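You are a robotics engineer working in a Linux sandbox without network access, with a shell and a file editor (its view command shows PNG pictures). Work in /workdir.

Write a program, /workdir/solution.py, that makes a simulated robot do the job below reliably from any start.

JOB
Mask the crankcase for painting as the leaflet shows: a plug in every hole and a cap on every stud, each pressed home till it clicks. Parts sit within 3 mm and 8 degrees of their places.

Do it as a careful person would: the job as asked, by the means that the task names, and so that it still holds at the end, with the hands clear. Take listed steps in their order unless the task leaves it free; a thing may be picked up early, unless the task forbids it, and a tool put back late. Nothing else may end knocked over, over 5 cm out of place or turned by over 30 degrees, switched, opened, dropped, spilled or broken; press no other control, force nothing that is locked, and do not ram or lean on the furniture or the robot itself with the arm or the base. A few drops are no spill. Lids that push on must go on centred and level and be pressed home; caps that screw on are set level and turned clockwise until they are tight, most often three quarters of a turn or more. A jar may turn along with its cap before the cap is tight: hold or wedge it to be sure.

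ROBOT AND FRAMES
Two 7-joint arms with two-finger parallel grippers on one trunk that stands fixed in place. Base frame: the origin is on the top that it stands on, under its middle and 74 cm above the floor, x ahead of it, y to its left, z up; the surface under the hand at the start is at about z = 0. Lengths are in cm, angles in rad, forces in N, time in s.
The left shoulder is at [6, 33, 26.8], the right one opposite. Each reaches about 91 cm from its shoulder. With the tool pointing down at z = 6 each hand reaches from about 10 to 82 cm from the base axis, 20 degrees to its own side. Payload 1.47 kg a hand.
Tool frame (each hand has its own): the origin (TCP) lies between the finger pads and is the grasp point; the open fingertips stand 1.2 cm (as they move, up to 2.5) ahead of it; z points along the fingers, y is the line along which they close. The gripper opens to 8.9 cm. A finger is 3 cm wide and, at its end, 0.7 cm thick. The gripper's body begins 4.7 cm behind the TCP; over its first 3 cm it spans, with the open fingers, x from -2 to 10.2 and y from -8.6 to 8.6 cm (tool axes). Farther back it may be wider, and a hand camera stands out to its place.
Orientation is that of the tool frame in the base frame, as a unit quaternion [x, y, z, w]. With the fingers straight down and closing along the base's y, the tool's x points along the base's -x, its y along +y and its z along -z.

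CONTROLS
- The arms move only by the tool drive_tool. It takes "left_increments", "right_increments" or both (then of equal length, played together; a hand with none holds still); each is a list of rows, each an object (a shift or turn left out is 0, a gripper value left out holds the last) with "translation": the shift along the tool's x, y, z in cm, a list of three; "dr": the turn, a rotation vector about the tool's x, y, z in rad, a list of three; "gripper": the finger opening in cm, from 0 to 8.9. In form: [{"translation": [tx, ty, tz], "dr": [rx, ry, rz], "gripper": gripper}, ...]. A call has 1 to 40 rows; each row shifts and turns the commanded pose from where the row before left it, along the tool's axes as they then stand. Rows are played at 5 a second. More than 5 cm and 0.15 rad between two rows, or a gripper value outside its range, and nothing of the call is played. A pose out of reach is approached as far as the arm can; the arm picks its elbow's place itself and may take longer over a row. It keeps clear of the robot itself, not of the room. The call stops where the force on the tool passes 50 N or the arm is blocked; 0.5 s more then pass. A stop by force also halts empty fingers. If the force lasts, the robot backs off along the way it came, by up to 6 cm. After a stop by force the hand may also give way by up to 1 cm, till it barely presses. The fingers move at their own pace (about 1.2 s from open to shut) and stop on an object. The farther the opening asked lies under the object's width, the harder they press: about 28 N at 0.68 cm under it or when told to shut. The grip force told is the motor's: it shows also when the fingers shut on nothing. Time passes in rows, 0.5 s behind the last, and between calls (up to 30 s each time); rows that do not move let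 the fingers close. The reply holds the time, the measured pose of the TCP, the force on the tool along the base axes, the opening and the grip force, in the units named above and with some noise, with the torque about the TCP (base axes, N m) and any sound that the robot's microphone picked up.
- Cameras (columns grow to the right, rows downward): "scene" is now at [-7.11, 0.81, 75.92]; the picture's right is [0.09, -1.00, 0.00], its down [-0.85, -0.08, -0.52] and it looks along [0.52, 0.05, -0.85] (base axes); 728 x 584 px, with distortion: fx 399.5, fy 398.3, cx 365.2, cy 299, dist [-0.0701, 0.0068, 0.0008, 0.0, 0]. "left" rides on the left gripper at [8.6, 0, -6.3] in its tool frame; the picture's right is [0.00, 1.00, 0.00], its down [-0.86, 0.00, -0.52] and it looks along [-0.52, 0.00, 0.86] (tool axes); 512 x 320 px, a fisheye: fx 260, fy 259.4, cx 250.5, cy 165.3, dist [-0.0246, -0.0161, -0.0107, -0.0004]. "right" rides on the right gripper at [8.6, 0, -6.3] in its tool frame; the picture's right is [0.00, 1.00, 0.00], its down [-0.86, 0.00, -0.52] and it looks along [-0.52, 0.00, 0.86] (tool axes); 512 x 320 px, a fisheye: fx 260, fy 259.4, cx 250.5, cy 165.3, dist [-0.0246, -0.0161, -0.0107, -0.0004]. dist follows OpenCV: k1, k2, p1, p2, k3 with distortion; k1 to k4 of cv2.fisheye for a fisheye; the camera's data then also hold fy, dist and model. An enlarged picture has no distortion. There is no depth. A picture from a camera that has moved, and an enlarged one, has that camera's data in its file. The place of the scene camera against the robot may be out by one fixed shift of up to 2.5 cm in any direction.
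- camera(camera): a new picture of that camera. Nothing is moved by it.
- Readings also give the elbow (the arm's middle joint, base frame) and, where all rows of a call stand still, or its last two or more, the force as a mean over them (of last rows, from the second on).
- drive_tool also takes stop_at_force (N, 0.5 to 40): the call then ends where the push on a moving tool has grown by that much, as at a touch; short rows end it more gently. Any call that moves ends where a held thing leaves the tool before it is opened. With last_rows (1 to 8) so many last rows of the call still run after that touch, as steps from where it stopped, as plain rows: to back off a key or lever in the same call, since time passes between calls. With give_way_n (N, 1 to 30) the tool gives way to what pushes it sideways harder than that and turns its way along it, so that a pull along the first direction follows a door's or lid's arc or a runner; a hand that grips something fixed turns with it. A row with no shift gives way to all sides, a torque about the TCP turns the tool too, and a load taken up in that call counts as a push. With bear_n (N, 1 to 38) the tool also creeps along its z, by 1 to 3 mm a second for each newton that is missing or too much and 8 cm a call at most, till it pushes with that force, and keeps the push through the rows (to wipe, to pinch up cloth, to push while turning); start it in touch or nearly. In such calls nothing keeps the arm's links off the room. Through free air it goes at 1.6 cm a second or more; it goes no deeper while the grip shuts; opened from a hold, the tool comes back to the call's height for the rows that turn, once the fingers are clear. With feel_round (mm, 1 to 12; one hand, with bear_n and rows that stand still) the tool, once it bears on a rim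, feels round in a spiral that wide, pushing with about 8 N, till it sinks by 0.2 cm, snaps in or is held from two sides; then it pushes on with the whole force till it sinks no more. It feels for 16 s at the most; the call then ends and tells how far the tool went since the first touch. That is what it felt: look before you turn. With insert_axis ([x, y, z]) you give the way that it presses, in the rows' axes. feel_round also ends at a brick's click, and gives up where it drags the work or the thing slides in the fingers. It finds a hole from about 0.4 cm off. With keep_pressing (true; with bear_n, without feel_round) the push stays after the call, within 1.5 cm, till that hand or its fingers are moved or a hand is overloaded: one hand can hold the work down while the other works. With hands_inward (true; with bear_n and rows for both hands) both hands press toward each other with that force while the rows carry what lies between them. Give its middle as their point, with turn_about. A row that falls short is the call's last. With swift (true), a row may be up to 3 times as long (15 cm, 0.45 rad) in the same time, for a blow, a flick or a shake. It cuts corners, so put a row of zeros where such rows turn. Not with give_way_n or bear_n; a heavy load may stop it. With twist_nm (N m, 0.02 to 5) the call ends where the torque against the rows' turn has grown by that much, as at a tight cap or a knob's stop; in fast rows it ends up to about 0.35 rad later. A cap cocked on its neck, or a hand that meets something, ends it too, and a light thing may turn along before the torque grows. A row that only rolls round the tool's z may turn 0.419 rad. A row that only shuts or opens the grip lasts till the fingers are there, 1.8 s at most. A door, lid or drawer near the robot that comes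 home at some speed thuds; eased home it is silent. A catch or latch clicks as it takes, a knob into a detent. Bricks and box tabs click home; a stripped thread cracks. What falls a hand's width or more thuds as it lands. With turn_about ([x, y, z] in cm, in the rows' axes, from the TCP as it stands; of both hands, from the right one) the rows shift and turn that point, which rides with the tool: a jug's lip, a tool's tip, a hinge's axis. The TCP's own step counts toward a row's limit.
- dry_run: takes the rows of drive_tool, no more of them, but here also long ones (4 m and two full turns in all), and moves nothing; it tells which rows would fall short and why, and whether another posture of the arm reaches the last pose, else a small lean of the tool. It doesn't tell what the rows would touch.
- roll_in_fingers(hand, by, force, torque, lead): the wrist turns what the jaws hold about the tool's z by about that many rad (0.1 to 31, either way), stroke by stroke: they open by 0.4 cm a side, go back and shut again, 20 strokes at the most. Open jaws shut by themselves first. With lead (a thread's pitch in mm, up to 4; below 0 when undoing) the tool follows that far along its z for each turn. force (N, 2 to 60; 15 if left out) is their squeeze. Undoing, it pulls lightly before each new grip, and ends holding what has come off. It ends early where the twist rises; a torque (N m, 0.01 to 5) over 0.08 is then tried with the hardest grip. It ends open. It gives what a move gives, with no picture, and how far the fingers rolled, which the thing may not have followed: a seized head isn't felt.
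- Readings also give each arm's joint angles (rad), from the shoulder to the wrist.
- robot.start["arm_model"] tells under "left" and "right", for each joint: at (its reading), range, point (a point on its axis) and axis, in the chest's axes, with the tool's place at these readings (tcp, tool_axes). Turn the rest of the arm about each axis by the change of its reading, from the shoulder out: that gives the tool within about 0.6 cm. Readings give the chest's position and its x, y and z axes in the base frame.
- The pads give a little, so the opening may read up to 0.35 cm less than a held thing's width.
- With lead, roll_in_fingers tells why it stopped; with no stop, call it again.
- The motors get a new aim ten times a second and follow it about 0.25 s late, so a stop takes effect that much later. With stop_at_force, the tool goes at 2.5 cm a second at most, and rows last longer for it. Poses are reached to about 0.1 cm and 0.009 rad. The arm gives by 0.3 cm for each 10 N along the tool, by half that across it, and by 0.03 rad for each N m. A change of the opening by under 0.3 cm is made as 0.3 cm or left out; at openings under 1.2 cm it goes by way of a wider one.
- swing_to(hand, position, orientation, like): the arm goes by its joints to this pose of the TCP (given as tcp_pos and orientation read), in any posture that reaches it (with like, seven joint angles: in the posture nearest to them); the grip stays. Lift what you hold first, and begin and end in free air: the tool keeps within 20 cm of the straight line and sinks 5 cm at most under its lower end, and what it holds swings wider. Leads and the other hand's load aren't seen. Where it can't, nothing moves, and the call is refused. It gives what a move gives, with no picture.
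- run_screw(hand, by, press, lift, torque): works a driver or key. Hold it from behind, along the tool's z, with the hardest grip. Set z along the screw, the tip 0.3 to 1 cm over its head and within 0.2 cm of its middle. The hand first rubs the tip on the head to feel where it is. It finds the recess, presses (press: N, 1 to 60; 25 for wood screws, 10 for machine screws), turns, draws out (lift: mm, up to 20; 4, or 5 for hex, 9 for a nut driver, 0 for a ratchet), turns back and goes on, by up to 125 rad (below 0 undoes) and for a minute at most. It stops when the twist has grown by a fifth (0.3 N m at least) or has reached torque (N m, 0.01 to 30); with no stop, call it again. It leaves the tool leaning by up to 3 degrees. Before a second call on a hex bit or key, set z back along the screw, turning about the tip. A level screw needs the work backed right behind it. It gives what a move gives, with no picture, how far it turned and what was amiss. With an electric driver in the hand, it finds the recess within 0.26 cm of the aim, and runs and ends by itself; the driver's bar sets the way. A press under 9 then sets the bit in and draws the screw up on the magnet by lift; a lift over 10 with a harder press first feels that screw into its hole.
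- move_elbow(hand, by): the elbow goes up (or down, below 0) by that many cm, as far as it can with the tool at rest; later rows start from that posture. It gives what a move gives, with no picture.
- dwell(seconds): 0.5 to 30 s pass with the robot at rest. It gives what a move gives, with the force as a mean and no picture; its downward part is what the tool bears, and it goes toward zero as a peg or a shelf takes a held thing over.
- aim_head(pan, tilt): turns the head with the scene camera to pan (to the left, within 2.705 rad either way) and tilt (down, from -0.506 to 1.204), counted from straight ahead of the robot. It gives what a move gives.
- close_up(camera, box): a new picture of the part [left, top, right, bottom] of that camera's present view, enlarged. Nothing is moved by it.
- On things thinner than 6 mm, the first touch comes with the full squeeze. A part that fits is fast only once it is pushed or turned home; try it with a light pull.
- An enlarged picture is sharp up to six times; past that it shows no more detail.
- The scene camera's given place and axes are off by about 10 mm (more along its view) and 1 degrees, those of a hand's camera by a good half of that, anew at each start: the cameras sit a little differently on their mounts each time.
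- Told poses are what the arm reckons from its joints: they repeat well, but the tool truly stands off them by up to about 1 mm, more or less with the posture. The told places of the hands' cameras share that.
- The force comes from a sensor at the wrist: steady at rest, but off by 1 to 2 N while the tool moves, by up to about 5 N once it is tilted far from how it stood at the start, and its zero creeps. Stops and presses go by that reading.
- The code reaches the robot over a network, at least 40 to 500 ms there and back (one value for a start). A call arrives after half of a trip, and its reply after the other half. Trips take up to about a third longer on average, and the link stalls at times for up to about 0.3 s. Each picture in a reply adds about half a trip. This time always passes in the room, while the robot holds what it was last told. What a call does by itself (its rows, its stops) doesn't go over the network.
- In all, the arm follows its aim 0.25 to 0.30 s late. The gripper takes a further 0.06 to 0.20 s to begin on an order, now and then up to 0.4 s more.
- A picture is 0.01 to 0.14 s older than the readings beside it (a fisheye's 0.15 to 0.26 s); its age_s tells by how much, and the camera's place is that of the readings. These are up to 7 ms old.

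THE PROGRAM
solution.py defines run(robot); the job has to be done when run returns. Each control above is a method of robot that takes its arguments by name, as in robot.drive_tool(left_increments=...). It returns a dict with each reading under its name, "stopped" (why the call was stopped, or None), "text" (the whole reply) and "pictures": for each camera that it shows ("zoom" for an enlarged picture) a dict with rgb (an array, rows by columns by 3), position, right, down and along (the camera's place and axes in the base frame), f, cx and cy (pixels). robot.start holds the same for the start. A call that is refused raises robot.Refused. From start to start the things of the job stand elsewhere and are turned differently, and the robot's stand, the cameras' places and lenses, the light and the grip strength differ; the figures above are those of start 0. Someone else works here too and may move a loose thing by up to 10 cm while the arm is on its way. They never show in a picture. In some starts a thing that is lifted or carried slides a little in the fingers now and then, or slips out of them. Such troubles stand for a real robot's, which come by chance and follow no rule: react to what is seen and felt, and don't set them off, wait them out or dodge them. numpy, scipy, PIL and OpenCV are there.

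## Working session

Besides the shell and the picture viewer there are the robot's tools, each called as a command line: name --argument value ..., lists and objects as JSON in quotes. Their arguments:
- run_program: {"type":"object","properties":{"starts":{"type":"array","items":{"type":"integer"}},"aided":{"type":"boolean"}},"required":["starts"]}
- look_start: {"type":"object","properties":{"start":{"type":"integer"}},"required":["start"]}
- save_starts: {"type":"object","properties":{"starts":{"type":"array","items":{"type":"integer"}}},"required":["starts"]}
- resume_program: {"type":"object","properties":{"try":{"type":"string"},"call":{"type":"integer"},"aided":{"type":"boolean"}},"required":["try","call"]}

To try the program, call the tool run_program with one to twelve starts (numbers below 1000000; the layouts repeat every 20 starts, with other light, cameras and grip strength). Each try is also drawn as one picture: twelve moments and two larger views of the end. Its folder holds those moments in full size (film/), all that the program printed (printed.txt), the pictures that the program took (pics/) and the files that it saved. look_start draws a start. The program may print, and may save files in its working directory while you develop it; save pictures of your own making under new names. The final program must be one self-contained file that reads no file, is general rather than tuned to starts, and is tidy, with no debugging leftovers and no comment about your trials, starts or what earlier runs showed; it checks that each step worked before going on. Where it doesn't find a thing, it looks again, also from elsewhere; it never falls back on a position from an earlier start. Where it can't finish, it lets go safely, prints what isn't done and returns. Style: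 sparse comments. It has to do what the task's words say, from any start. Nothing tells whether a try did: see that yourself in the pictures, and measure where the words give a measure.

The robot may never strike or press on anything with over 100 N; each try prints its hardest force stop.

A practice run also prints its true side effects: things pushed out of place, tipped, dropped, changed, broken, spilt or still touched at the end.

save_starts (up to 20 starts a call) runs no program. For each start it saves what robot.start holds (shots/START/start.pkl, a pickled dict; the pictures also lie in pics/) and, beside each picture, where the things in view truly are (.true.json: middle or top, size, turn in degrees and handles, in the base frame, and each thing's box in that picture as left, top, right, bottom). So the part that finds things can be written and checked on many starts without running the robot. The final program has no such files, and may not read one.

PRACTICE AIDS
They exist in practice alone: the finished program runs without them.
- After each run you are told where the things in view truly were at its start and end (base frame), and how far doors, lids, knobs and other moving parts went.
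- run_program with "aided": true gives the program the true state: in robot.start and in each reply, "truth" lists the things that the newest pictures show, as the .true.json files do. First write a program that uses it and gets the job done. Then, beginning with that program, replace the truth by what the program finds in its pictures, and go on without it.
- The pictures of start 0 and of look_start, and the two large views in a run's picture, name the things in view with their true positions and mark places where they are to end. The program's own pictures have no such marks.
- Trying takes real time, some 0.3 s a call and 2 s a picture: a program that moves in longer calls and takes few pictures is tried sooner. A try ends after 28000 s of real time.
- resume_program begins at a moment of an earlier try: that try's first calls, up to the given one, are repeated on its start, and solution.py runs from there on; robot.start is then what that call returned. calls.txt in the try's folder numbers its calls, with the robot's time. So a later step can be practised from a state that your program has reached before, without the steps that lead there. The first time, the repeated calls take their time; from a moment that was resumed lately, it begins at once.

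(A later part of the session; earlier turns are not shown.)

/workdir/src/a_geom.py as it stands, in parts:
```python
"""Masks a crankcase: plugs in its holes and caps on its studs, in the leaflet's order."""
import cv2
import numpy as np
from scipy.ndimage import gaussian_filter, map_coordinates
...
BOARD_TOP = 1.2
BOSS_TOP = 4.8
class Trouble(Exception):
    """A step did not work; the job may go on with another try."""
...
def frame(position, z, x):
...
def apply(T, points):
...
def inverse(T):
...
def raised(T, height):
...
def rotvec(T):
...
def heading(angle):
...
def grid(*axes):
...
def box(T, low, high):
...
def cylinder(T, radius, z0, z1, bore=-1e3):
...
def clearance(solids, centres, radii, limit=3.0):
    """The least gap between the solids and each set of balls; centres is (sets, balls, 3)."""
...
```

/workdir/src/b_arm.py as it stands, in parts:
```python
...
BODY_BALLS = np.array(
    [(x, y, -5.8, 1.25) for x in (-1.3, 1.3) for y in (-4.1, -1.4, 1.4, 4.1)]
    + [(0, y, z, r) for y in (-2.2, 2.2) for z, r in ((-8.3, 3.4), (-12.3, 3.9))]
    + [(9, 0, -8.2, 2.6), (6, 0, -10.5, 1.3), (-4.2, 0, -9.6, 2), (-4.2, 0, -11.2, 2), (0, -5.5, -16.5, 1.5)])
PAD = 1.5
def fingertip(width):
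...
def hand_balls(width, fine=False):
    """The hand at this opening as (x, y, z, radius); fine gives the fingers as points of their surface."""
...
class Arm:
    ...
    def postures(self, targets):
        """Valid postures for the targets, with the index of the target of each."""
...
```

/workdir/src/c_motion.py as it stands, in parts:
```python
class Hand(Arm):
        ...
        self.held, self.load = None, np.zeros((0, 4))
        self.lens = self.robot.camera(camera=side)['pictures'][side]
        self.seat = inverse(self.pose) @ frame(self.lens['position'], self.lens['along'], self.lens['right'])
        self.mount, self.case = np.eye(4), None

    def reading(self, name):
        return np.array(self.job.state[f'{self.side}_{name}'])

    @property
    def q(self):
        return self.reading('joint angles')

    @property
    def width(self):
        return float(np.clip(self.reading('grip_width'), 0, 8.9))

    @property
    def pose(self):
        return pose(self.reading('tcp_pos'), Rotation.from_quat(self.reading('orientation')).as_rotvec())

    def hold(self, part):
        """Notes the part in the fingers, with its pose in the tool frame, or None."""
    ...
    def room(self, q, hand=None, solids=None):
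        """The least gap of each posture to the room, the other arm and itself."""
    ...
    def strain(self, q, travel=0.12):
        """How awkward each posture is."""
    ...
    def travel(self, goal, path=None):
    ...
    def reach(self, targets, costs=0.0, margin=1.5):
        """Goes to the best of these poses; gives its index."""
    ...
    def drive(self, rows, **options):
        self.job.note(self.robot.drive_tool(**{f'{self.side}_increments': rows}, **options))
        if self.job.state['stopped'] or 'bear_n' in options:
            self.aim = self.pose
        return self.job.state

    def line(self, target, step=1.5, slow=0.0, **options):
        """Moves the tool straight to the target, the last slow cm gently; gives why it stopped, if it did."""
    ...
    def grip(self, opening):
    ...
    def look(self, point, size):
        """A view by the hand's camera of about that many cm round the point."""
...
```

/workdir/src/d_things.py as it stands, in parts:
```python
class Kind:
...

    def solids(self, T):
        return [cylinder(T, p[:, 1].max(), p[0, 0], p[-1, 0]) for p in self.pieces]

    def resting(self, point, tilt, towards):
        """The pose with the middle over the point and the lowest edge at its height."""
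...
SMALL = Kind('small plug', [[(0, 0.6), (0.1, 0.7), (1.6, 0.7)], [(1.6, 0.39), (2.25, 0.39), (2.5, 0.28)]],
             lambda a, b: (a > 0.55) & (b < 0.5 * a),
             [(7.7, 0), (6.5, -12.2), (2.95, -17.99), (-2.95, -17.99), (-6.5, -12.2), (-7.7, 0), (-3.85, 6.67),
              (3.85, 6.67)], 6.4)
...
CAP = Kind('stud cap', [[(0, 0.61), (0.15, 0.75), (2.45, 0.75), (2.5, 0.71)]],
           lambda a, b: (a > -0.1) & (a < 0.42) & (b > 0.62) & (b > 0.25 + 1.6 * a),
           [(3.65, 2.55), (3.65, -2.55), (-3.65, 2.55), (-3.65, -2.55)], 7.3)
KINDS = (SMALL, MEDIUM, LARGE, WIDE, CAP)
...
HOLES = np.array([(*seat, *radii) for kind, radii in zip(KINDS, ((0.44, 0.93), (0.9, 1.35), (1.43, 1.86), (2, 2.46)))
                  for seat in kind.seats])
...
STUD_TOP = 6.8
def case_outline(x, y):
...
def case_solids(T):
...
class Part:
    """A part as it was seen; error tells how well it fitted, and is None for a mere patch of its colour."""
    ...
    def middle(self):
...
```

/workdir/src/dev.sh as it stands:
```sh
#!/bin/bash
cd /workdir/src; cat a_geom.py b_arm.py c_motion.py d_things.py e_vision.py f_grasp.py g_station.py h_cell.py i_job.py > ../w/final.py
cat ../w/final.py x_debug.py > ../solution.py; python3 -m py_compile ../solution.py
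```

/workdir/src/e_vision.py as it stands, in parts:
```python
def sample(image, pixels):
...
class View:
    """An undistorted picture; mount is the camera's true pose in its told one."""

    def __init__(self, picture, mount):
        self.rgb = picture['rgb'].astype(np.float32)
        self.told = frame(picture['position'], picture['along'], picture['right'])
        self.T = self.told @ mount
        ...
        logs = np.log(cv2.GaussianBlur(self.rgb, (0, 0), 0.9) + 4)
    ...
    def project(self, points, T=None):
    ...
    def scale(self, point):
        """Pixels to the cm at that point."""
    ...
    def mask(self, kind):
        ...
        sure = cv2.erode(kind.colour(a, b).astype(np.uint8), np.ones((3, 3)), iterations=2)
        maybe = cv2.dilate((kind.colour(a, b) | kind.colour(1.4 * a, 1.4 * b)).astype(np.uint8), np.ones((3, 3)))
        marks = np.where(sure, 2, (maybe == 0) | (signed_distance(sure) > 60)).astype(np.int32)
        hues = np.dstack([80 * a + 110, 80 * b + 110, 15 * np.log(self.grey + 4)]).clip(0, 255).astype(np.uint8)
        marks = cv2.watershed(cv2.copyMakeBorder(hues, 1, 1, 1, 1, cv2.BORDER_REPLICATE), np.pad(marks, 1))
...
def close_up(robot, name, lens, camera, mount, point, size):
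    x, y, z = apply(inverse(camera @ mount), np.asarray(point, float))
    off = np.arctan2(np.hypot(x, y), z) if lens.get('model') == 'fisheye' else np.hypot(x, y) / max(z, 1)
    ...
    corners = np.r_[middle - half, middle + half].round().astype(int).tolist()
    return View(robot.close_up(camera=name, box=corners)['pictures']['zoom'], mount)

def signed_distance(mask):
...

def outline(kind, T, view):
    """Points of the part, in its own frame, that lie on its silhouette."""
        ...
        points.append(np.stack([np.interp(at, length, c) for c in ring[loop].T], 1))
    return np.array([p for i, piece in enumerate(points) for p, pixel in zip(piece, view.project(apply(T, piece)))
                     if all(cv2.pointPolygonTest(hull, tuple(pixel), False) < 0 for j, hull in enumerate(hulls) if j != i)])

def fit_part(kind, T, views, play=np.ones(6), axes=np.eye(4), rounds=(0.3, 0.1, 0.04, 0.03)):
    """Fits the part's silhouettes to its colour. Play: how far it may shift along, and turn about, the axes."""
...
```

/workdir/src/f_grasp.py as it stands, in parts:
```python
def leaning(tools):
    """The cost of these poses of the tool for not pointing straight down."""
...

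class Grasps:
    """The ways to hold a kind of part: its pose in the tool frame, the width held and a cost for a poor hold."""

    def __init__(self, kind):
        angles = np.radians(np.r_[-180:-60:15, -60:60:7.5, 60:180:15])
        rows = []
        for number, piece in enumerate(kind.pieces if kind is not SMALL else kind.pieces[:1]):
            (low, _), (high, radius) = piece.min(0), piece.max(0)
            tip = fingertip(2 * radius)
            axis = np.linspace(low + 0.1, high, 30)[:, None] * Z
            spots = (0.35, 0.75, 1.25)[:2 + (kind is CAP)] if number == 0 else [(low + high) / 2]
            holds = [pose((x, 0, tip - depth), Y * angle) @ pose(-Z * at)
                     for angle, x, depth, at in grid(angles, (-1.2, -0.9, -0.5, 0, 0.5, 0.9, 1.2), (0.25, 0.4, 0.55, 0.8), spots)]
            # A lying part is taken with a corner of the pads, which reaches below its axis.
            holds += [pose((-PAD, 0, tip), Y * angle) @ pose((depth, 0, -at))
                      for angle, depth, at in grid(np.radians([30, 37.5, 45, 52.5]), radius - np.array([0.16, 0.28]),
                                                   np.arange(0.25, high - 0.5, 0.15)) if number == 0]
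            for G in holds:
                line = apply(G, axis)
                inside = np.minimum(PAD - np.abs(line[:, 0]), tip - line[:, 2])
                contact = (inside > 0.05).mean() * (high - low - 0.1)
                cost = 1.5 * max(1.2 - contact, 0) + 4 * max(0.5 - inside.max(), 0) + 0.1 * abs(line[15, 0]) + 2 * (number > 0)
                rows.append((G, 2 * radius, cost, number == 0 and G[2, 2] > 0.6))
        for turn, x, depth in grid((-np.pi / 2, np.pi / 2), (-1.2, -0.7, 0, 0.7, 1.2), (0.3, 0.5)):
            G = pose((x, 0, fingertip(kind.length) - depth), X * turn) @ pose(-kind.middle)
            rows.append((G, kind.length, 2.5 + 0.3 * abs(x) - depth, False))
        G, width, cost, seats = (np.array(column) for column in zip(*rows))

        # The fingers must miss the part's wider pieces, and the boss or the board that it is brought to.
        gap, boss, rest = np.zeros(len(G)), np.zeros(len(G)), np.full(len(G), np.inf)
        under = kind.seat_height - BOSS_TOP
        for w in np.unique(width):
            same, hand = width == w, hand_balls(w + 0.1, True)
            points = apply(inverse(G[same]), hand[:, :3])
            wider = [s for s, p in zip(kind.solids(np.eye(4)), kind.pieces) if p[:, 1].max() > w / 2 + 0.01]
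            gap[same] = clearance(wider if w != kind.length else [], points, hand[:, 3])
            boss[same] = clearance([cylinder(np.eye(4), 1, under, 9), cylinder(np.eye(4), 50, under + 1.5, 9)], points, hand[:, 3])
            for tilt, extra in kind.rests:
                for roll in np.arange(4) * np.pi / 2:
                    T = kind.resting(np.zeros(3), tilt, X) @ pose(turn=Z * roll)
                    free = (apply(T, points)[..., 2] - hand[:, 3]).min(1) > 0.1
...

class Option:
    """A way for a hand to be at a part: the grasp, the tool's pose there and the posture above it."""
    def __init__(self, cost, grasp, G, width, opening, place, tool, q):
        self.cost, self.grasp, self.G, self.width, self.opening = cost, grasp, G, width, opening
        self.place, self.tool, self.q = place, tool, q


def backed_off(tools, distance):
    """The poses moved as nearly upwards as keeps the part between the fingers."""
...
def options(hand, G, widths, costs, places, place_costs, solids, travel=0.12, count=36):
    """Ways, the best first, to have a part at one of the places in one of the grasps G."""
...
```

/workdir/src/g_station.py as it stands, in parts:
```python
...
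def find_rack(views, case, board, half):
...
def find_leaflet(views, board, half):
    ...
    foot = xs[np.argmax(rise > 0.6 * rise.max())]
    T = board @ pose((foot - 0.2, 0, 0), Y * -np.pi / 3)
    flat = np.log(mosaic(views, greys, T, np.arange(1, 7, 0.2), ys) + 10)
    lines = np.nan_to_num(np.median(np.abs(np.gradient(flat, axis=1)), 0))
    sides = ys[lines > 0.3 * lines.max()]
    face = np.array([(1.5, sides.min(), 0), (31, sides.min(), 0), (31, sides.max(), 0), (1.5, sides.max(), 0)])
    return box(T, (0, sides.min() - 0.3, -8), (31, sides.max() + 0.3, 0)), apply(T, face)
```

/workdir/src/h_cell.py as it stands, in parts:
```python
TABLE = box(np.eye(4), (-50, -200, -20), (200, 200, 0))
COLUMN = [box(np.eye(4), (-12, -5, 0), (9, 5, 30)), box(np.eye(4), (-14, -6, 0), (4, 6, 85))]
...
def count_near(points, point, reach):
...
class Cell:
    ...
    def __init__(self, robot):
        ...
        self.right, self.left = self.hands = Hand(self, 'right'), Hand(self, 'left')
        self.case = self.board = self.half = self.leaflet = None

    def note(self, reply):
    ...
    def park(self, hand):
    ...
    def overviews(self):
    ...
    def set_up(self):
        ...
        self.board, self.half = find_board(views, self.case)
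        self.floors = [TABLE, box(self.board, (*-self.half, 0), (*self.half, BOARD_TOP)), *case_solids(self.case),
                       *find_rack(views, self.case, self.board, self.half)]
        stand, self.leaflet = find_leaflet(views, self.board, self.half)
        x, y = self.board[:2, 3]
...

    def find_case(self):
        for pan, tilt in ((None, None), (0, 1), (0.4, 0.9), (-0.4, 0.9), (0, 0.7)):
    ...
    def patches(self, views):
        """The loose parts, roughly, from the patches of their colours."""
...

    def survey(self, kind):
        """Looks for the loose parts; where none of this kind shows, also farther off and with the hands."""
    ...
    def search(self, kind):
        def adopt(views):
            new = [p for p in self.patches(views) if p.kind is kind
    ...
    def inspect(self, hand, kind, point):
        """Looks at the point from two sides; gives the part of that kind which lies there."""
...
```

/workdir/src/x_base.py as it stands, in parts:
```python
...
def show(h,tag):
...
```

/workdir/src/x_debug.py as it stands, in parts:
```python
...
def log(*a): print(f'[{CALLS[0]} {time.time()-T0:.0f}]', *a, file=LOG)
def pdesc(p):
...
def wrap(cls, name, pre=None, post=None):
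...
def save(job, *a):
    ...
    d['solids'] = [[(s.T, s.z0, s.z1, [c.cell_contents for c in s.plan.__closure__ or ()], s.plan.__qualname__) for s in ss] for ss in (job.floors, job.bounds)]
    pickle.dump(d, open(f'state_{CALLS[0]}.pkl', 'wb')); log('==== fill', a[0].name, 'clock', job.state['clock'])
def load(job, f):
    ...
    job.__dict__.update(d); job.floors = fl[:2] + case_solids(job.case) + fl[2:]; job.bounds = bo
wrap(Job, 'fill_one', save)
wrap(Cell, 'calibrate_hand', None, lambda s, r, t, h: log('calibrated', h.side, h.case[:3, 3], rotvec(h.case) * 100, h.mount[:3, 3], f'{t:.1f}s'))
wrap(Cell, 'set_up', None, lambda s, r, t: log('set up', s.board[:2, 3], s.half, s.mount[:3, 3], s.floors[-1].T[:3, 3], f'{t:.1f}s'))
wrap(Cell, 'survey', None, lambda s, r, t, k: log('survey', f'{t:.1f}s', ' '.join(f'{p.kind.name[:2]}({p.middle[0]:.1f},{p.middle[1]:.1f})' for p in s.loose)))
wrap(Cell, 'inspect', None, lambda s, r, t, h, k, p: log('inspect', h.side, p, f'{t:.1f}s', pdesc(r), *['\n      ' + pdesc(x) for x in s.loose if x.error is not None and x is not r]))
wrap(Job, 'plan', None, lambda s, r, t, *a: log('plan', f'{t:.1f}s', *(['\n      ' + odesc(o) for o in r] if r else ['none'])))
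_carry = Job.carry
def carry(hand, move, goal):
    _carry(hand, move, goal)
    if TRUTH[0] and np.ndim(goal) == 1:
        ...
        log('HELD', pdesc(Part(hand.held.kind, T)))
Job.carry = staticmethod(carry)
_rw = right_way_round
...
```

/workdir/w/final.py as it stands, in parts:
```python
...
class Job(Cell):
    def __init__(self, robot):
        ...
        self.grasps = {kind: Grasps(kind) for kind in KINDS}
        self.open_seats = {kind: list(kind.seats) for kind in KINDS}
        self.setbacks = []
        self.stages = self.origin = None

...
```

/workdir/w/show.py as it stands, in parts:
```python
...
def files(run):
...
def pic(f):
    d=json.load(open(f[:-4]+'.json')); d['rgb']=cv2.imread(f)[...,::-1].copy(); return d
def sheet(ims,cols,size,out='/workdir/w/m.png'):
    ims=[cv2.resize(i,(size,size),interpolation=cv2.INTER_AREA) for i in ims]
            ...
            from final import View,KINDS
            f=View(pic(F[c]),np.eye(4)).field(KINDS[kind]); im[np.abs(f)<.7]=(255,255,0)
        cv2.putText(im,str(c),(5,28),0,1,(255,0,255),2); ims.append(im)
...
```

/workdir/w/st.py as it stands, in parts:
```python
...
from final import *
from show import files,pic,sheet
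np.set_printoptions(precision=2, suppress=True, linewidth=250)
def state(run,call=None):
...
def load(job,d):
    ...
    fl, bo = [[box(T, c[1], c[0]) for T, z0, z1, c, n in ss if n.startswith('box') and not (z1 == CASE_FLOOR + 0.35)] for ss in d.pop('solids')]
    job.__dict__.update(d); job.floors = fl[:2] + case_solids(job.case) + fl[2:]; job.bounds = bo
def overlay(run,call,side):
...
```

```bash
cd /workdir/src; cp -r /workdir/src /workdir/w/src_v1; python3 - <<'EOF'
import re
def sub(f, a, b, n=1):
    s=open(f).read(); assert s.count(a)>=1, (f,a); open(f,'w').write(s.replace(a,b) if n==0 else s.replace(a,b,n))

# leaflet
sub('g_station.py','pose((foot - 0.2, 0, 0), Y','pose((foot - 0.7, 0, 0), Y')
sub('g_station.py','np.arange(1, 7, 0.2), ys)','np.arange(1.4, 7.4, 0.2), ys)')
sub('g_station.py','[(1.5, sides.min(), 0), (31, sides.min(), 0), (31, sides.max(), 0), (1.5, sides.max(), 0)]','[(1.9, sides.min(), 0), (31, sides.min(), 0), (31, sides.max(), 0), (1.9, sides.max(), 0)]')
sub('g_station.py','box(T, (0, sides.min() - 0.3, -8)','box(T, (0.55, sides.min() - 0.3, -8)')

# mask reach
sub('e_vision.py','''    """An undistorted picture; mount is the camera's true pose in its told one."""

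    def __init__(self, picture, mount):
        self.rgb = picture['rgb'].astype(np.float32)
''','''    """An undistorted picture of a point; mount is the camera's true pose in its told one."""

    def __init__(self, picture, mount, point):
        self.rgb, self.point = picture['rgb'].astype(np.float32), point
''')
sub('e_vision.py','''        marks = np.where(sure, 2, (maybe == 0) | (signed_distance(sure) > 60)).astype(np.int32)
''','''        far = signed_distance(sure) > (kind.radius + 0.5) * self.scale(self.point)
        marks = np.where(sure, 2, (maybe == 0) | far).astype(np.int32)
''')
sub('e_vision.py',"['pictures']['zoom'], mount)","['pictures']['zoom'], mount, point)")
sub('e_vision.py',"np.asarray(point, float))","point)")
sub('e_vision.py','''def outline(kind, T, view):''','''def follow_case(before, after, case):
    """The crankcase's pose in the later view, from how its picture has moved."""
    points = grid(np.arange(-8, 8, 0.15), np.arange(-19, 8, 0.15), [BOSS_TOP - 0.5])
    points = points[case_outline(points[:, 0], points[:, 1]) < 0]

    def shades(view, image, T, points):
        values = sample(image, view.project(apply(T, points)))
        return (values - values.mean(-1, keepdims=True)) / (values.std(-1, keepdims=True) + 1e-3)

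    def moved(x):
        return case @ pose((x[0], x[1], 0), Z * x[2] / 10)

    x = np.zeros(3)
    for blur in (0.5, 0.2, 0.08):
        old, new = (gaussian_filter(v.grey, blur * v.scale(v.point)) for v in (before, after))
        wanted, few = shades(before, old, case, points), slice(0, None, 47)
        if blur == 0.5 and (shades(after, new, case, points) * wanted).mean() < 0.6:
            guesses = grid(*[np.arange(-11, 11.1, 0.5)] * 2, np.arange(-5, 5.1, 1))
            x = max(guesses, key=lambda x: shades(after, new, moved(x), points[few]) @ wanted[few])
        fit = least_squares(lambda x: shades(after, new, moved(x), points) - wanted, x, loss='cauchy', f_scale=0.1)
        x = fit.x
    return moved(x) if np.median(np.abs(fit.fun)) < 0.4 else case


def shows_colour(view, part):
    a, b = (sample(ratio, view.project(apply(part.T, 0.7 * part.kind.rings[0]))) for ratio in view.ratios)
    return (part.kind.colour(a, b) | part.kind.colour(1.4 * a, 1.4 * b)).mean() > 0.15


def outline(kind, T, view):''')
sub('e_vision.py','''    return np.array([p for i, piece in enumerate(points) for p, pixel in zip(piece, view.project(apply(T, piece)))
                     if all(cv2.pointPolygonTest(hull, tuple(pixel), False) < 0 for j, hull in enumerate(hulls) if j != i)])''',
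'''    return np.reshape([p for i, piece in enumerate(points) for p, pixel in zip(piece, view.project(apply(T, piece)))
                       if all(cv2.pointPolygonTest(hull, tuple(pixel), False) < 0 for hull in hulls[:i] + hulls[i + 1:])],
                      (-1, 3))''')

# grasps
s=open('f_grasp.py').read()
a=s.index('class Grasps:'); b=s.index('class Option:')
s=s[:a]+'''class Grasps:
    """Ways to hold a kind of part: its poses G in the tool frame, the widths held, the costs of poor holds and
    those of putting it down. Slack is how much farther the fingers may shut."""

    def __init__(self, G, width, cost, later, slack=0.5):
        keep = np.isfinite(cost + later)
        self.G, self.width, self.cost, self.later, self.slack = G[keep], width[keep], cost[keep], later[keep], slack


@cache
def true_grasps(kind):
    """The holds in which the part keeps its pose: those to seat it, and those to set it down."""
    angles = np.radians(np.r_[-180:-60:15, -60:60:7.5, 60:180:15])
    rows = []
    for number, piece in enumerate(kind.pieces if kind is not SMALL else kind.pieces[:1]):
        (low, _), (high, radius) = piece.min(0), piece.max(0)
        tip = fingertip(2 * radius)
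        axis = np.linspace(low + 0.1, high, 30)[:, None] * Z
        spots = (0.35, 0.75, 1.25)[:2 + (kind is CAP)] if number == 0 else [(low + high) / 2]
        holds = [pose((x, 0, tip - depth), Y * angle) @ pose(-Z * at)
                 for angle, x, depth, at in grid(angles, (-1.2, -0.9, -0.5, 0, 0.5, 0.9, 1.2), (0.25, 0.4, 0.55, 0.8), spots)]
        # A lying part is taken with a corner of the pads, which reaches below its axis.
        holds += [pose((-PAD, 0, tip), Y * angle) @ pose((depth, 0, -at))
                  for angle, depth, at in grid(np.radians([30, 37.5, 45, 52.5]), radius - np.array([0.16, 0.28]),
                                               np.arange(0.25, high - 0.5, 0.15)) if number == 0]
        for G in holds:
            line = apply(G, axis)
            inside = np.minimum(PAD - np.abs(line[:, 0]), tip - line[:, 2])
            contact = (inside > 0.05).mean() * (high - low - 0.1)
            cost = 1.5 * max(1.2 - contact, 0) + 4 * max(0.5 - inside.max(), 0) + 0.1 * abs(line[15, 0]) + 2 * (number > 0)
            rows.append((G, 2 * radius, cost, number == 0 and G[2, 2] > 0.6))
    for turn, x, depth in grid((-np.pi / 2, np.pi / 2), (-1.2, -0.7, 0, 0.7, 1.2), (0.3, 0.5)):
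        G = pose((x, 0, fingertip(kind.length) - depth), X * turn) @ pose(-kind.middle)
        rows.append((G, kind.length, 2.5 + 0.3 * abs(x) - depth, False))
    G, width, cost, seats = (np.array(column) for column in zip(*rows))

    # The fingers must miss the part's wider pieces, and the boss or the board that it is brought to.
    gap, boss, rest = np.zeros(len(G)), np.zeros(len(G)), np.full(len(G), np.inf)
    under = kind.seat_height - BOSS_TOP
    for w in np.unique(width):
        same, hand = width == w, hand_balls(w + 0.1, True)
        points = apply(inverse(G[same]), hand[:, :3])
        wider = [s for s, p in zip(kind.solids(np.eye(4)), kind.pieces) if p[:, 1].max() > w / 2 + 0.01]
        gap[same] = clearance(wider if w != kind.length else [], points, hand[:, 3])
        boss[same] = clearance([cylinder(np.eye(4), 1, under, 9), cylinder(np.eye(4), 50, under + 1.5, 9)], points, hand[:, 3])
        for tilt, extra in kind.rests:
            for roll in np.arange(4) * np.pi / 2:
                T = kind.resting(np.zeros(3), tilt, X) @ pose(turn=Z * roll)
                free = (apply(T, points)[..., 2] - hand[:, 3]).min(1) > 0.1
                rest[same] = np.minimum(rest[same], np.where(free, extra + leaning(T @ inverse(G[same])), np.inf))
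    cost = np.where(gap > 0.05, cost + 3 * np.maximum(0.25 - gap, 0), np.inf)
    return Grasps(G, width, cost, np.where(seats & (boss > 0.12), 0, np.inf)), Grasps(G, width, cost, rest)


@cache
def rough_grasps(kind):
    """Holds for tight places, which pinch the part at any slant; it may turn in them."""
    profile = np.vstack([(0, 0), *kind.pieces, (kind.length, 0)])
    profile = np.vstack([np.linspace(a, b, int(np.linalg.norm(b - a) / 0.1) + 2)[1:] for a, b in zip(profile, profile[1:])])
    skin = np.array([r * heading(a) + Z * z for z, r in profile for a in np.arange(32) * np.pi / 16])
    offsets = grid(np.arange(-1.8, 1.9, 0.3), np.arange(-0.3, 0.8, 0.15))
    rows = []
    for skew, angle in np.radians(grid(range(-90, 91, 15), range(0, 360, 15))):
        G = pose(turn=Y * angle) @ pose(turn=X * skew) @ pose(-kind.middle)
        x, y, z = apply(G, skin).T
        width = np.ceil(np.ptp(y) * 5 - 0.01) / 5
        inside = np.minimum(PAD - np.abs(x + offsets[:, :1]), offsets[:, 1:] - z)
        outer, inner = (np.where(inside > m, y, -9).max(1) - np.where(inside > m, y, 9).min(1) for m in (0, 0.2))
        for (aside, depth), span, slope in zip(offsets, inner, outer - inner):
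            if span > 1 and slope < 0.22 and (abs(skew) < 1.5 or angle == 0):
                cost = 6 * slope + 0.5 * (width - span) + abs(np.sin(2 * skew)) + 3 * max(0.4 - min(PAD - abs(aside), depth), 0)
                rows.append((pose((aside, -(y.min() + y.max()) / 2, fingertip(width) - depth)) @ G, width, cost, 0))
    return Grasps(*(np.array(column) for column in zip(*rows)), slack=9)


'''+s[b:]
open('f_grasp.py','w').write(s)
sub('a_geom.py','import cv2\n','from functools import cache\n\nimport cv2\n')

# motion
sub('c_motion.py','''    @property
    def width(self):''','''    @property
    def force(self):
        return self.reading('ft_force')

    @property
    def width(self):''')
sub('c_motion.py','''        self.job.note(self.robot.drive_tool(**{f'{self.side}_increments': rows}, **options))
''','''        try:
            self.job.note(self.robot.drive_tool(**{f'{self.side}_increments': rows}, **options))
        except self.robot.Refused as refusal:
            self.aim = self.pose
            raise Trouble(refusal) from None
''')

# cell
sub('h_cell.py','''        self.case = self.board = self.half = self.leaflet = None
''','''        self.open_seats = {kind: list(kind.seats) for kind in KINDS}
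        self.case = self.board = self.half = self.rack = self.leaflet = self.last_view = self.stages = None
''')
sub('h_cell.py','''        self.floors = [TABLE, box(self.board, (*-self.half, 0), (*self.half, BOARD_TOP)), *case_solids(self.case),
                       *find_rack(views, self.case, self.board, self.half)]
''','''        self.rack, self.last_view = find_rack(views, self.case, self.board, self.half), views[1]
        self.move_case(np.eye(4))
''')
sub('h_cell.py','''    def find_case(self):''','''    def move_case(self, change):
        self.case, self.stages = change @ self.case, None
        self.floors = [TABLE, box(self.board, (*-self.half, 0), (*self.half, BOARD_TOP)), *case_solids(self.case), *self.rack]
        for part in self.seated:
            part.T = change @ part.T
        for hand in self.hands:
            if hand.case is not None:
                hand.case = change @ hand.case

    def find_case(self):''')
s=open('h_cell.py').read()
a=s.index('    def survey(self, kind):'); b=s.index('        def adopt(views):')
s=s[:a]+'''    def survey(self):
        """Looks whether the crankcase has moved, whether the seated parts are there, and where the loose ones are."""
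        views = self.overviews()
        case = follow_case(self.last_view, views[1], self.case)
        self.last_view = views[1]
        if np.abs(apply(case, HOLES[:, :3]) - apply(self.case, HOLES[:, :3])).max() > 0.04:
            self.move_case(case @ inverse(self.case))
        for part in [p for p in self.seated if not shows_colour(views[1], p)]:
            self.seated.remove(part)
            self.open_seats[part.kind].append(apply(inverse(self.right.case), part.T[:3, 3])[:2])
        self.loose = self.patches(views)

    def search(self, kind):
        """Looks for a part of this kind farther off, and with the hands."""
'''+s[b:]
open('h_cell.py','w').write(s)
EOF
cat > i_job.py <<'EOF'
class Job(Cell):
    def __init__(self, robot):
        super().__init__(robot)
        self.setbacks = []
        self.origin = None

    def mask(self):
        failures = 0
        while failures < 14:
            try:
                self.put_back()
                self.survey()
                kinds = [kind for kind in KINDS if self.open_seats[kind]]
                if not kinds:
                    return
                self.fill_one(kinds[0])
                failures = 0
            except (Trouble, ValueError, cv2.error) as trouble:
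                print(f'Trying again: {trouble}')
                failures += 1

    def fill_one(self, kind):
        """Brings one part of this kind to a seat, by way of a free place on the board if need be."""
        if all(p.kind is not kind for p in self.loose):
            self.search(kind)
        point = min((p.middle for p in self.loose if p.kind is kind),
                    key=lambda middle: count_near(self.setbacks, middle, 2) + middle[1] / 200)
        hand = self.left if point[1] > (14, 14, -10, 30)[count_near(self.setbacks, point, 2) % 4] else self.right
        to_seat, to_rest = true_grasps(kind)
        for _ in range(5):
            self.setbacks.append(point)
            part = self.inspect(hand, kind, point)
            tries = count_near(self.setbacks, point, 2)
            seats = np.array([hand.case @ frame((*seat, kind.seat_height), -Z, X) for seat in self.open_seats[kind]])
            plan = tries % 3 and self.plan(hand, part, to_seat, seats, np.zeros(len(seats)))
            if plan:
                self.pick(hand, part, plan[0])
                self.insert(hand, plan[1])
                self.setbacks.pop()
                return
            plan = (tries % 4 and self.plan(hand, part, to_rest, *self.resting_places(hand, part, kind.rests))
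                    or self.plan(hand, part, rough_grasps(kind), *self.resting_places(hand, part, [(part.tilt, 0)])))
            if not plan:
                raise Trouble(f'there is no way to take the {kind.name}')
            self.pick(hand, part, plan[0])
            point, hand = self.lay_down(hand, plan[1]), self.right
            self.setbacks.pop()
        raise Trouble(f'the {kind.name} does not lie as it should')

    def plan(self, hand, part, grasps, places, place_costs):
        """The best way to take the part and, in the same grasp, to have it at one of the places; or None."""
        self.loose.remove(part)
        solids = self.solids()
        self.loose.append(part)
        T = frame(part.T[:3, 3], part.T[:3, 2], Z + 0.01 * X)
        costs = grasps.cost + grasps.later
        if count_near(self.setbacks, part.middle, 2) > 1:
            costs = costs + self.rng.uniform(0, 0.7, len(costs))
        puts, plans = {}, []
        for pick in options(hand, grasps.G, grasps.width, costs, T[None], np.zeros(1), solids):
            n, pick.least = [pick.grasp], max(pick.width - grasps.slack, 0.45)
            if pick.grasp not in puts and len(puts) < (3 if plans else 8):
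                puts[pick.grasp] = options(hand, grasps.G[n], grasps.width[n], -grasps.later[n], places, place_costs, solids, 0)
            plans += [(pick, put) for put in puts.get(pick.grasp, [])]
        return min(plans, key=lambda p: p[0].cost + p[1].cost + 0.15 * np.abs(p[0].q - p[1].q).sum(), default=None)

    def resting_places(self, hand, part, rests):
        """Poses on the free board from which the right hand can take the part well, and their costs."""
        if self.stages is None:
            spots = apply(self.board, grid(*(np.arange(5 - h, h - 4, 4.5) for h in self.half), [BOARD_TOP]))
            spots = spots[(clearance(self.floors[2:], spots[:, None], np.zeros(1), 6) > 4) & (spots[:, 1] < 12)]
            rows = grid(range(len(spots)), np.arange(12) * np.pi / 6)
            tools = np.array([frame(spots[int(n)] + 1.7 * Z, -Z, heading(a)) @ pose(turn=Y * 0.92) for n, a in rows])
            q, index = self.right.postures(tools)
            gaps = self.right.room(q, BODY_BALLS, self.floors + self.bounds + COLUMN)
            costs = np.full(len(rows), np.inf)
            np.minimum.at(costs, index[gaps > 1.2], (self.right.strain(q, 0) + 0.6 * (3 - gaps))[gaps > 1.2])
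            self.stages = spots[rows[:, 0].astype(int)], rows[:, 1], tools, costs
        spots, angles, tools, costs = self.stages
        kind = part.kind
        things = [s for p in self.loose + self.seated if p is not part for s in p.solids()]
        gaps = np.minimum(clearance(things + self.floors[2:], spots[:, None] + Z, np.zeros(1), 6) - kind.radius - 1.5,
                          clearance(things, apply(tools, BODY_BALLS[:, :3]), BODY_BALLS[:, 3]))
        costs = (costs + 0.5 * np.maximum(3 - gaps, 0) + 0.015 * np.linalg.norm(spots - part.middle, axis=1)
                 + 0.2 * np.maximum(np.linalg.norm((spots - hand.points[0])[:, :2], axis=1) - 55, 0)
                 + count_near(self.setbacks, spots, 3))
        best = [i for i in np.argsort(costs) if gaps[i] > 1.2 and np.isfinite(costs[i])][:24]
        if not best:
            raise Trouble('the board has no free place')
        return (np.array([kind.resting(spots[i], tilt, heading(angles[i])) for i in best for tilt, _ in rests]),
                np.array([costs[i] + extra for i in best for _, extra in rests]))

    def pick(self, hand, part, way):
        kind = part.kind
        hand.grip(way.opening)
        hand.travel(way.q)
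        seen = fit_part(kind, part.T, [hand.look(part.middle, 4 + kind.radius)], (1, 1, 0, 0, 0, 1))
        if seen.error > 0.09 or np.linalg.norm(seen.middle - part.middle) > (0.6 if seen.error < 0.05 else 0.3):
            raise Trouble(f'the {kind.name} has been moved')
        change = seen.T @ inverse(part.T) if 0.3 < part.tilt < np.pi - 0.3 else pose(seen.middle - part.middle)
        tool = way.tool = change @ way.tool
        if not hand.line(backed_off(tool, 2), stop_at_force=8):
            hand.line(tool, slow=0.6, stop_at_force=5)
        if np.linalg.norm(hand.pose[:3, 3] - tool[:3, 3]) < 0.3:
            hand.grip(0)
        G = inverse(hand.pose) @ tool @ way.G
        G[1, 3] = way.G[1, 3]
        if (not way.least < hand.width < way.width + 0.2 or hand.line(backed_off(tool, 2), stop_at_force=9)
                or not way.least < hand.width < way.width + 0.2):
            self.release(hand, way.opening)
            raise Trouble(f'the fingers did not get the {kind.name}')
        hand.hold(Part(kind, G))
        self.loose.remove(part)
        self.origin = way
        self.carry(hand, hand.line, raised(hand.aim, 2.5))

    def carry(self, hand, move, goal):
        stopped = move(goal)
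        if stopped or not self.origin.least < hand.width < self.origin.width + 0.25:
            raise Trouble(f'the {hand.held.kind.name} slipped in the fingers')

    def lay_down(self, hand, way):
        """Sets the held part down; gives where it is."""
        hand.travel(way.q)
        if hand.width < 0.4:
            raise Trouble(f'the {hand.held.kind.name} slipped out of the fingers')
        if not hand.line(backed_off(way.tool, 1), stop_at_force=4):
            hand.line(raised(way.tool, -0.15), slow=1.2, stop_at_force=3)
        part = Part(hand.held.kind, hand.pose @ hand.held.T)
        self.release(hand, way.opening)
        self.loose.append(part)
        return part.middle

    @staticmethod
    def release(hand, opening):
        hand.hold(None)
        hand.grip(max(opening, hand.width + 0.4))
        hand.aim = hand.pose
        hand.line(backed_off(hand.aim, 2))
        hand.line(raised(hand.aim, 2.5))

    def insert(self, hand, way):
        kind = hand.held.kind
        self.carry(hand, hand.travel, way.q)
        home = way.tool @ way.G
        tool = home @ inverse(hand.held.T)
        entry = (STUD_TOP if kind is CAP else BOSS_TOP) - kind.seat_height + kind.length
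        snaps, unloaded, level = self.snaps, hand.force, tool[2, 3]

        def entered():
            return self.snaps > snaps or hand.pose[2, 3] < level + entry - 0.4

        if not hand.line(raised(tool, entry + 0.4), stop_at_force=6):
            hand.line(raised(tool, -0.2), slow=entry + 0.6, stop_at_force=6)
        if not entered() and hand.width > 0.4:
            self.push(hand, unloaded, 8, level + entry - 0.45)
        if not entered() and hand.width > 0.4:
            hand.line(raised(hand.pose, 0.05))
            hand.drive([{}] * 4, bear_n=10, feel_round=4, insert_axis=(-hand.pose[2, :3]).tolist())
        clicked = self.snaps > snaps or entered() and self.push(hand, unloaded, 26, level - 0.6)
        if not clicked and (not entered() or hand.width < 0.4 or (hand.force - unloaded)[2] < 4):
            hand.line(raised(tool, 4.5))
            raise Trouble(f'the {kind.name} does not find its seat')
        self.release(hand, way.opening)
        part = Part(kind, home, 0)
        self.loose.append(part)
        if not clicked and not self.press(hand, part):
            raise Trouble(f'the {kind.name} does not click home')
        self.loose.remove(part)
        self.seated.append(part)
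        self.open_seats[kind].pop(way.place)

    def push(self, hand, unloaded, most, lowest):
        """Pushes down step by step, giving way sideways; tells whether the part clicked home."""
        snaps = self.snaps
        for _ in range(18):
            force = hand.force - unloaded
            if self.snaps > snaps or force[2] > most or hand.pose[2, 3] < lowest:
                break
            aside = np.clip(0.025 * force[:2], -0.15, 0.15)
            hand.line(pose((*aside, -0.25)) @ hand.aim)
        return self.snaps > snaps

    def press(self, hand, part):
        """Presses on the part's top with the shut fingertips; tells whether it is home."""
        hand.grip(0)
        poses = [frame(part.T[:3, 3] + Z * (fingertip(0) + 3), -Z, heading(yaw)) for yaw in np.arange(12) * np.pi / 6]
        above = poses[hand.reach(poses)]
        hand.line(above)
        snaps, unloaded, level = self.snaps, hand.force, above[2, 3] - 3
        touched = hand.line(raised(above, -3.3), slow=1, stop_at_force=5)
        home = self.snaps > snaps or touched and self.push(hand, unloaded, 36, level - 0.5)
        home = home or (hand.force - unloaded)[2] > 32 and abs(hand.pose[2, 3] - level) < 0.25
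        hand.line(above)
        return home

    def put_back(self):
        """Returns a part that is still held to where it was taken, or failing that sets it down where it is."""
        for hand in self.hands:
            try:
                if hand.held and hand.width > 0.4:
                    self.lay_down(hand, self.origin)
            except Trouble:
                if hand.held and hand.width > 0.4:
                    hand.line(raised(hand.pose, -hand.pose[2, 3]), stop_at_force=3)
                    self.release(hand, self.origin.opening)
            hand.hold(None)
            if hand.width < 1.8:
                hand.grip(3)


def run(robot):
    job = Job(robot)
    try:
        job.set_up()
        job.mask()
    except Trouble as trouble:
        print(f'Stopped: {trouble}')
    try:
        job.put_back()
        for hand in job.hands:
            job.park(hand)
    except Trouble as trouble:
        print(f'The arms are not parked: {trouble}')
    missing = [f'{len(seats)} x {kind.name}' for kind, seats in job.open_seats.items() if seats]
    print('Not fitted: ' + ', '.join(missing) if missing else 'Every plug and cap is home.')
EOF
python3 - <<'EOF'
def sub(f, a, b):
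    s=open(f).read(); assert s.count(a)>=1, (f,a); open(f,'w').write(s.replace(a,b))
sub('f_grasp.py','''        self.place, self.tool, self.q = place, tool, q
''','''        self.place, self.tool, self.q, self.least = place, tool, q, width
''')
sub('x_debug.py','''job.__dict__.update(d); job.floors = fl[:2] + case_solids(job.case) + fl[2:]; job.bounds = bo''','''job.__dict__.update(d); job.rack = fl[2:]; job.bounds = bo; job.move_case(np.eye(4)); job.last_view = job.overviews()[1]''')
sub('x_debug.py','''wrap(Job, 'fill_one', save)''','''wrap(Job, 'fill_one', lambda s, k: log('==== fill', k.name, 'clock', s.state['clock']))''')
sub('x_debug.py',"; log('==== fill', a[0].name, 'clock', job.state['clock'])","")
sub('x_debug.py',"lambda s, r, t, k: log('survey'","lambda s, r, t: (save(s), log('survey'")
sub('x_debug.py',"for p in s.loose)))\nwrap(Cell, 'inspect'","for p in s.loose))))\nwrap(Cell, 'inspect'")
sub('x_debug.py','''def carry(hand, move, goal):
    _carry(hand, move, goal)''','''def carry(s, hand, move, goal):
    _carry(s, hand, move, goal)''')
sub('x_debug.py','Job.carry = staticmethod(carry)','''Job.carry = carry
_fc = follow_case
def follow_case(a, b, case):
    r = _fc(a, b, case); d = inverse(case) @ r; log(f'FOLLOW {d[0,3]:.3f} {d[1,3]:.3f} {rotvec(d)[2]*10:.3f}', 'SAME' if r is case else ''); return r
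_sc = shows_colour
def shows_colour(v, p):
    r = _sc(v, p)
    if not r: log('MISSING', pdesc(p))
    return r
wrap(Job, 'insert', lambda s, h, w: log('insert level', (w.tool @ w.G @ inverse(h.held.T))[:3, 3]))''')
sub('x_debug.py',"log('plan', f'{t:.1f}s',","log('plan', 'ROUGH' if a[2].slack > 1 else '', f'{t:.1f}s',")
sub('../w/show.py',"View(pic(F[c]),np.eye(4)).field","view(F[c]).field")
sub('../w/show.py',"def sheet(","""def view(f,mount=np.eye(4),z=2.5):
    from final import View
    p=pic(f); e,a=np.array(p['position']),np.array(p['along']); return View(p,mount,e+a*(z-e[2])/a[2])
def sheet(""")
sub('../w/st.py',"import files,pic,sheet","import files,pic,sheet,view")
sub('../w/st.py',"job.__dict__.update(d); job.floors = fl[:2] + case_solids(job.case) + fl[2:]; job.bounds = bo","job.__dict__.update(d); job.rack=fl[2:]; job.bounds = bo; job.move_case(np.eye(4))")
EOF
./dev.sh; python3 --version; cd ../w;  python3 show.py 016_start8 4 300 3 569 587 605 623 653 665 565 684
```

```text
Python 3.13.15
```

View /workdir/w/m.png

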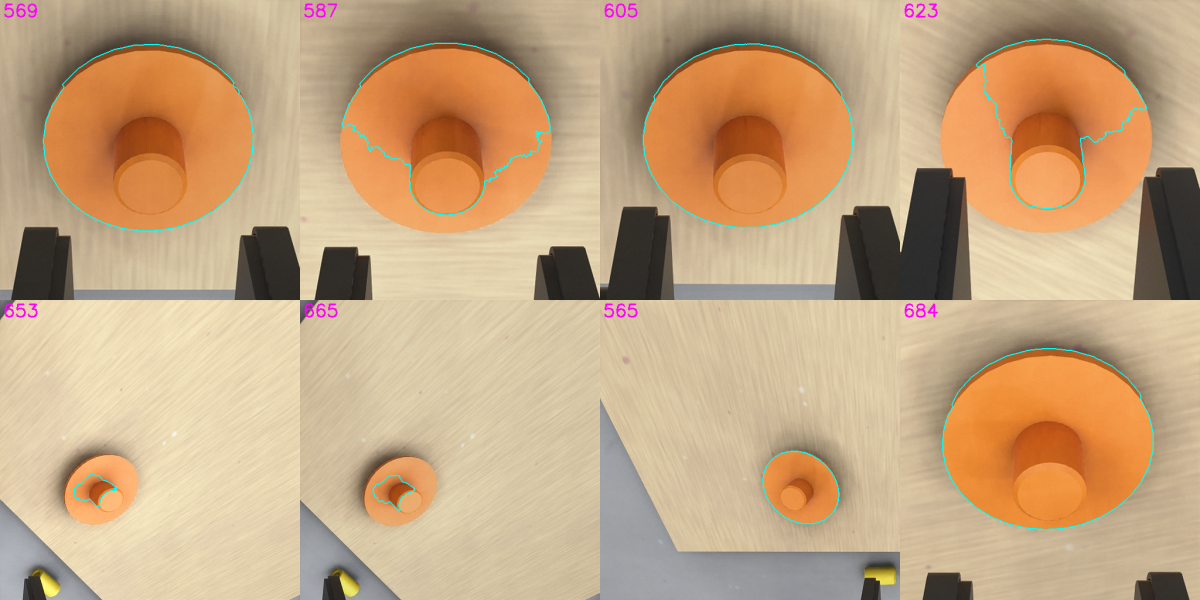

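```bash
cd /workdir/w; cat > t21.py <<'EOF'
from st import *
import re
for run in ('016_start8','016_start18','016_start3','016_start17','015_start0','015_start6'):
    F=files(run); L=open(f'/workdir/runs/{run}/log.txt').read()
    calls=[int(m[1]) for m in re.finditer(r'\[(\d+) \d+\] +single fit wide',L)]
    for c in calls[:6]+([653] if run=='016_start8' else []):
        if c not in F: continue
        v=view(F[c]); a,b=v.ratios; h,w=a.shape
        m=cv2.erode(((a>np.median(a[:,:20])+0.13)&(b>0.25)&(v.grey>90)).astype(np.uint8),np.ones((9,9)))>0
        wood=np.zeros_like(m); wood[:h//2,:25]=1; wood[:h//2,-25:]=1
        pale=m&(a<np.percentile(a[m],15))
        print(run,c,'pale',np.array([np.median(a[pale]),np.median(b[pale])]),'mid',np.array([np.median(a[m]),np.median(b[m])]),'wood',np.array([np.median(a[wood]),np.median(b[wood])]),'rgb',np.median(v.rgb[pale],0))
EOF
python3 t21.py
```

```text
016_start8 569 pale [0.41 0.57] mid [0.48 0.65] wood [0.1  0.18] rgb [227. 149.  83.]
016_start8 587 pale [0.38 0.5 ] mid [0.47 0.59] wood [0.1  0.18] rgb [241. 164.  98.]
016_start8 605 pale [0.41 0.56] mid [0.47 0.63] wood [0.1  0.18] rgb [233. 154.  86.]
016_start8 623 pale [0.37 0.46] mid [0.44 0.52] wood [0.1  0.18] rgb [247. 170. 105.]
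016_start8 641 pale [0.42 0.57] mid [0.47 0.66] wood [0.09 0.18] rgb [235. 154.  85.]
016_start8 684 pale [0.44 0.71] mid [0.51 0.85] wood [0.1  0.19] rgb [245. 156.  74.]
016_start8 653 pale [0.31 0.42] mid [0.38 0.46] wood [0.08 0.18] rgb [254. 185. 120.]
016_start18 639 pale [0.48 0.58] mid [0.52 0.6 ] wood [0.13 0.2 ] rgb [211. 130.  71.]
016_start18 658 pale [0.49 0.7 ] mid [0.54 0.76] wood [0.13 0.19] rgb [219. 132.  63.]
016_start3 674 pale [0.6  0.85] mid [0.63 0.84] wood [0.09 0.02] rgb [244. 132.  54.]
016_start17 664 pale [0.56 0.84] mid [0.58 0.84] wood [0.05 0.01] rgb [236. 133.  55.]
015_start0 622 pale [0.46 0.64] mid [0.55 0.71] wood [0.06 0.01] rgb [255. 159.  81.]
015_start0 675 pale [0.51 0.87] mid [0.61 0.92] wood [0.06 0.01] rgb [255. 151.  61.]
015_start0 684 pale [0.54 0.49] mid [0.64 0.74] wood [ 0.01 -0.02] rgb [221. 127.  74.]
```

```bash
cd /workdir/src; python3 - <<'EOF'
def sub(f, a, b):
    s=open(f).read(); assert s.count(a)>=1, (f,a); open(f,'w').write(s.replace(a,b))
sub('d_things.py','''    def solids(self, T):
        return [cylinder(T, p''','''    def tinge(self, a, b):
        """Like the colour's test, but true also where glare pales it."""
        return self.colour(a, b) | self.colour(1.4 * a, 1.4 * b) | self.colour(1.9 * a, 1.9 * b)

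    def solids(self, T):
        return [cylinder(T, p''')
sub('e_vision.py',"(kind.colour(a, b) | kind.colour(1.4 * a, 1.4 * b)).astype","kind.tinge(a, b).astype")
sub('e_vision.py',"(part.kind.colour(a, b) | part.kind.colour(1.4 * a, 1.4 * b)).mean()","part.kind.tinge(a, b).mean()")
EOF
./dev.sh; cd ../w; cat > t22.py <<'EOF'
from st import *
import re
from multiprocessing import Pool
def job(run):
    F=files(run); L=open(f'/workdir/runs/{run}/log.txt').read(); d=state(run); out=[]
    tr=[(int(m[1]),m[2]) for m in re.finditer(r'\[(\d+) \d+\] +(?:travel|drive) (\w)',L)]
    for m in re.finditer(r'\[(\d+) \d+\] +single fit (\w+ \w+) \[(.*?)\] tilt (\d+) az (-?\d+) e ([\d.]+)',L):
        c=int(m[1]); side=int([h for k,h in tr if k<=c][-1]=='l'); kind=[k for k in KINDS if k.name==m[2]][0]
        mid=np.array(m[3].split(),float); t,az=np.radians([float(m[4]),float(m[5])])
        T=frame(mid,heading(az)*np.sin(t)-Z*np.cos(t),(.3,.7,.2))@pose(-kind.middle)
        v=View(pic(F[c]),d['hands'][side][0],mid); r=fit_part(kind,T,[v],(1,1,0,0,0,1))
        out.append((run,c,kind.name,float(m[6]),round(float(r.error),3),round(float(np.linalg.norm(r.middle-mid)),3)))
    return out
R=sum(Pool(6).map(job,['016_start2','016_start12','016_start3','016_start8','016_start17','016_start18']),[])
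print(len(R),np.median([r[3] for r in R]),np.median([r[4] for r in R]))
for r in R:
    if abs(r[3]-r[4])>0.01 or r[5]>0.04: print(r)
EOF
nproc; python3 t22.py
```

```text
2
145 0.006 0.006
('016_start12', 186, 'small plug', 0.076, 0.079, 0.075)
('016_start12', 366, 'small plug', 0.076, 0.079, 0.118)
('016_start3', 153, 'small plug', 0.12, 0.12, 0.226)
('016_start8', 569, 'wide plug', 0.068, 0.005, 0.005)
('016_start8', 587, 'wide plug', 0.082, 0.009, 0.02)
('016_start8', 605, 'wide plug', 0.076, 0.004, 0.011)
('016_start8', 623, 'wide plug', 0.094, 0.012, 0.013)
('016_start8', 641, 'wide plug', 0.081, 0.04, 0.012)
('016_start18', 87, 'small plug', 0.12, 0.12, 0.161)
('016_start18', 639, 'wide plug', 0.071, 0.01, 0.019)
```

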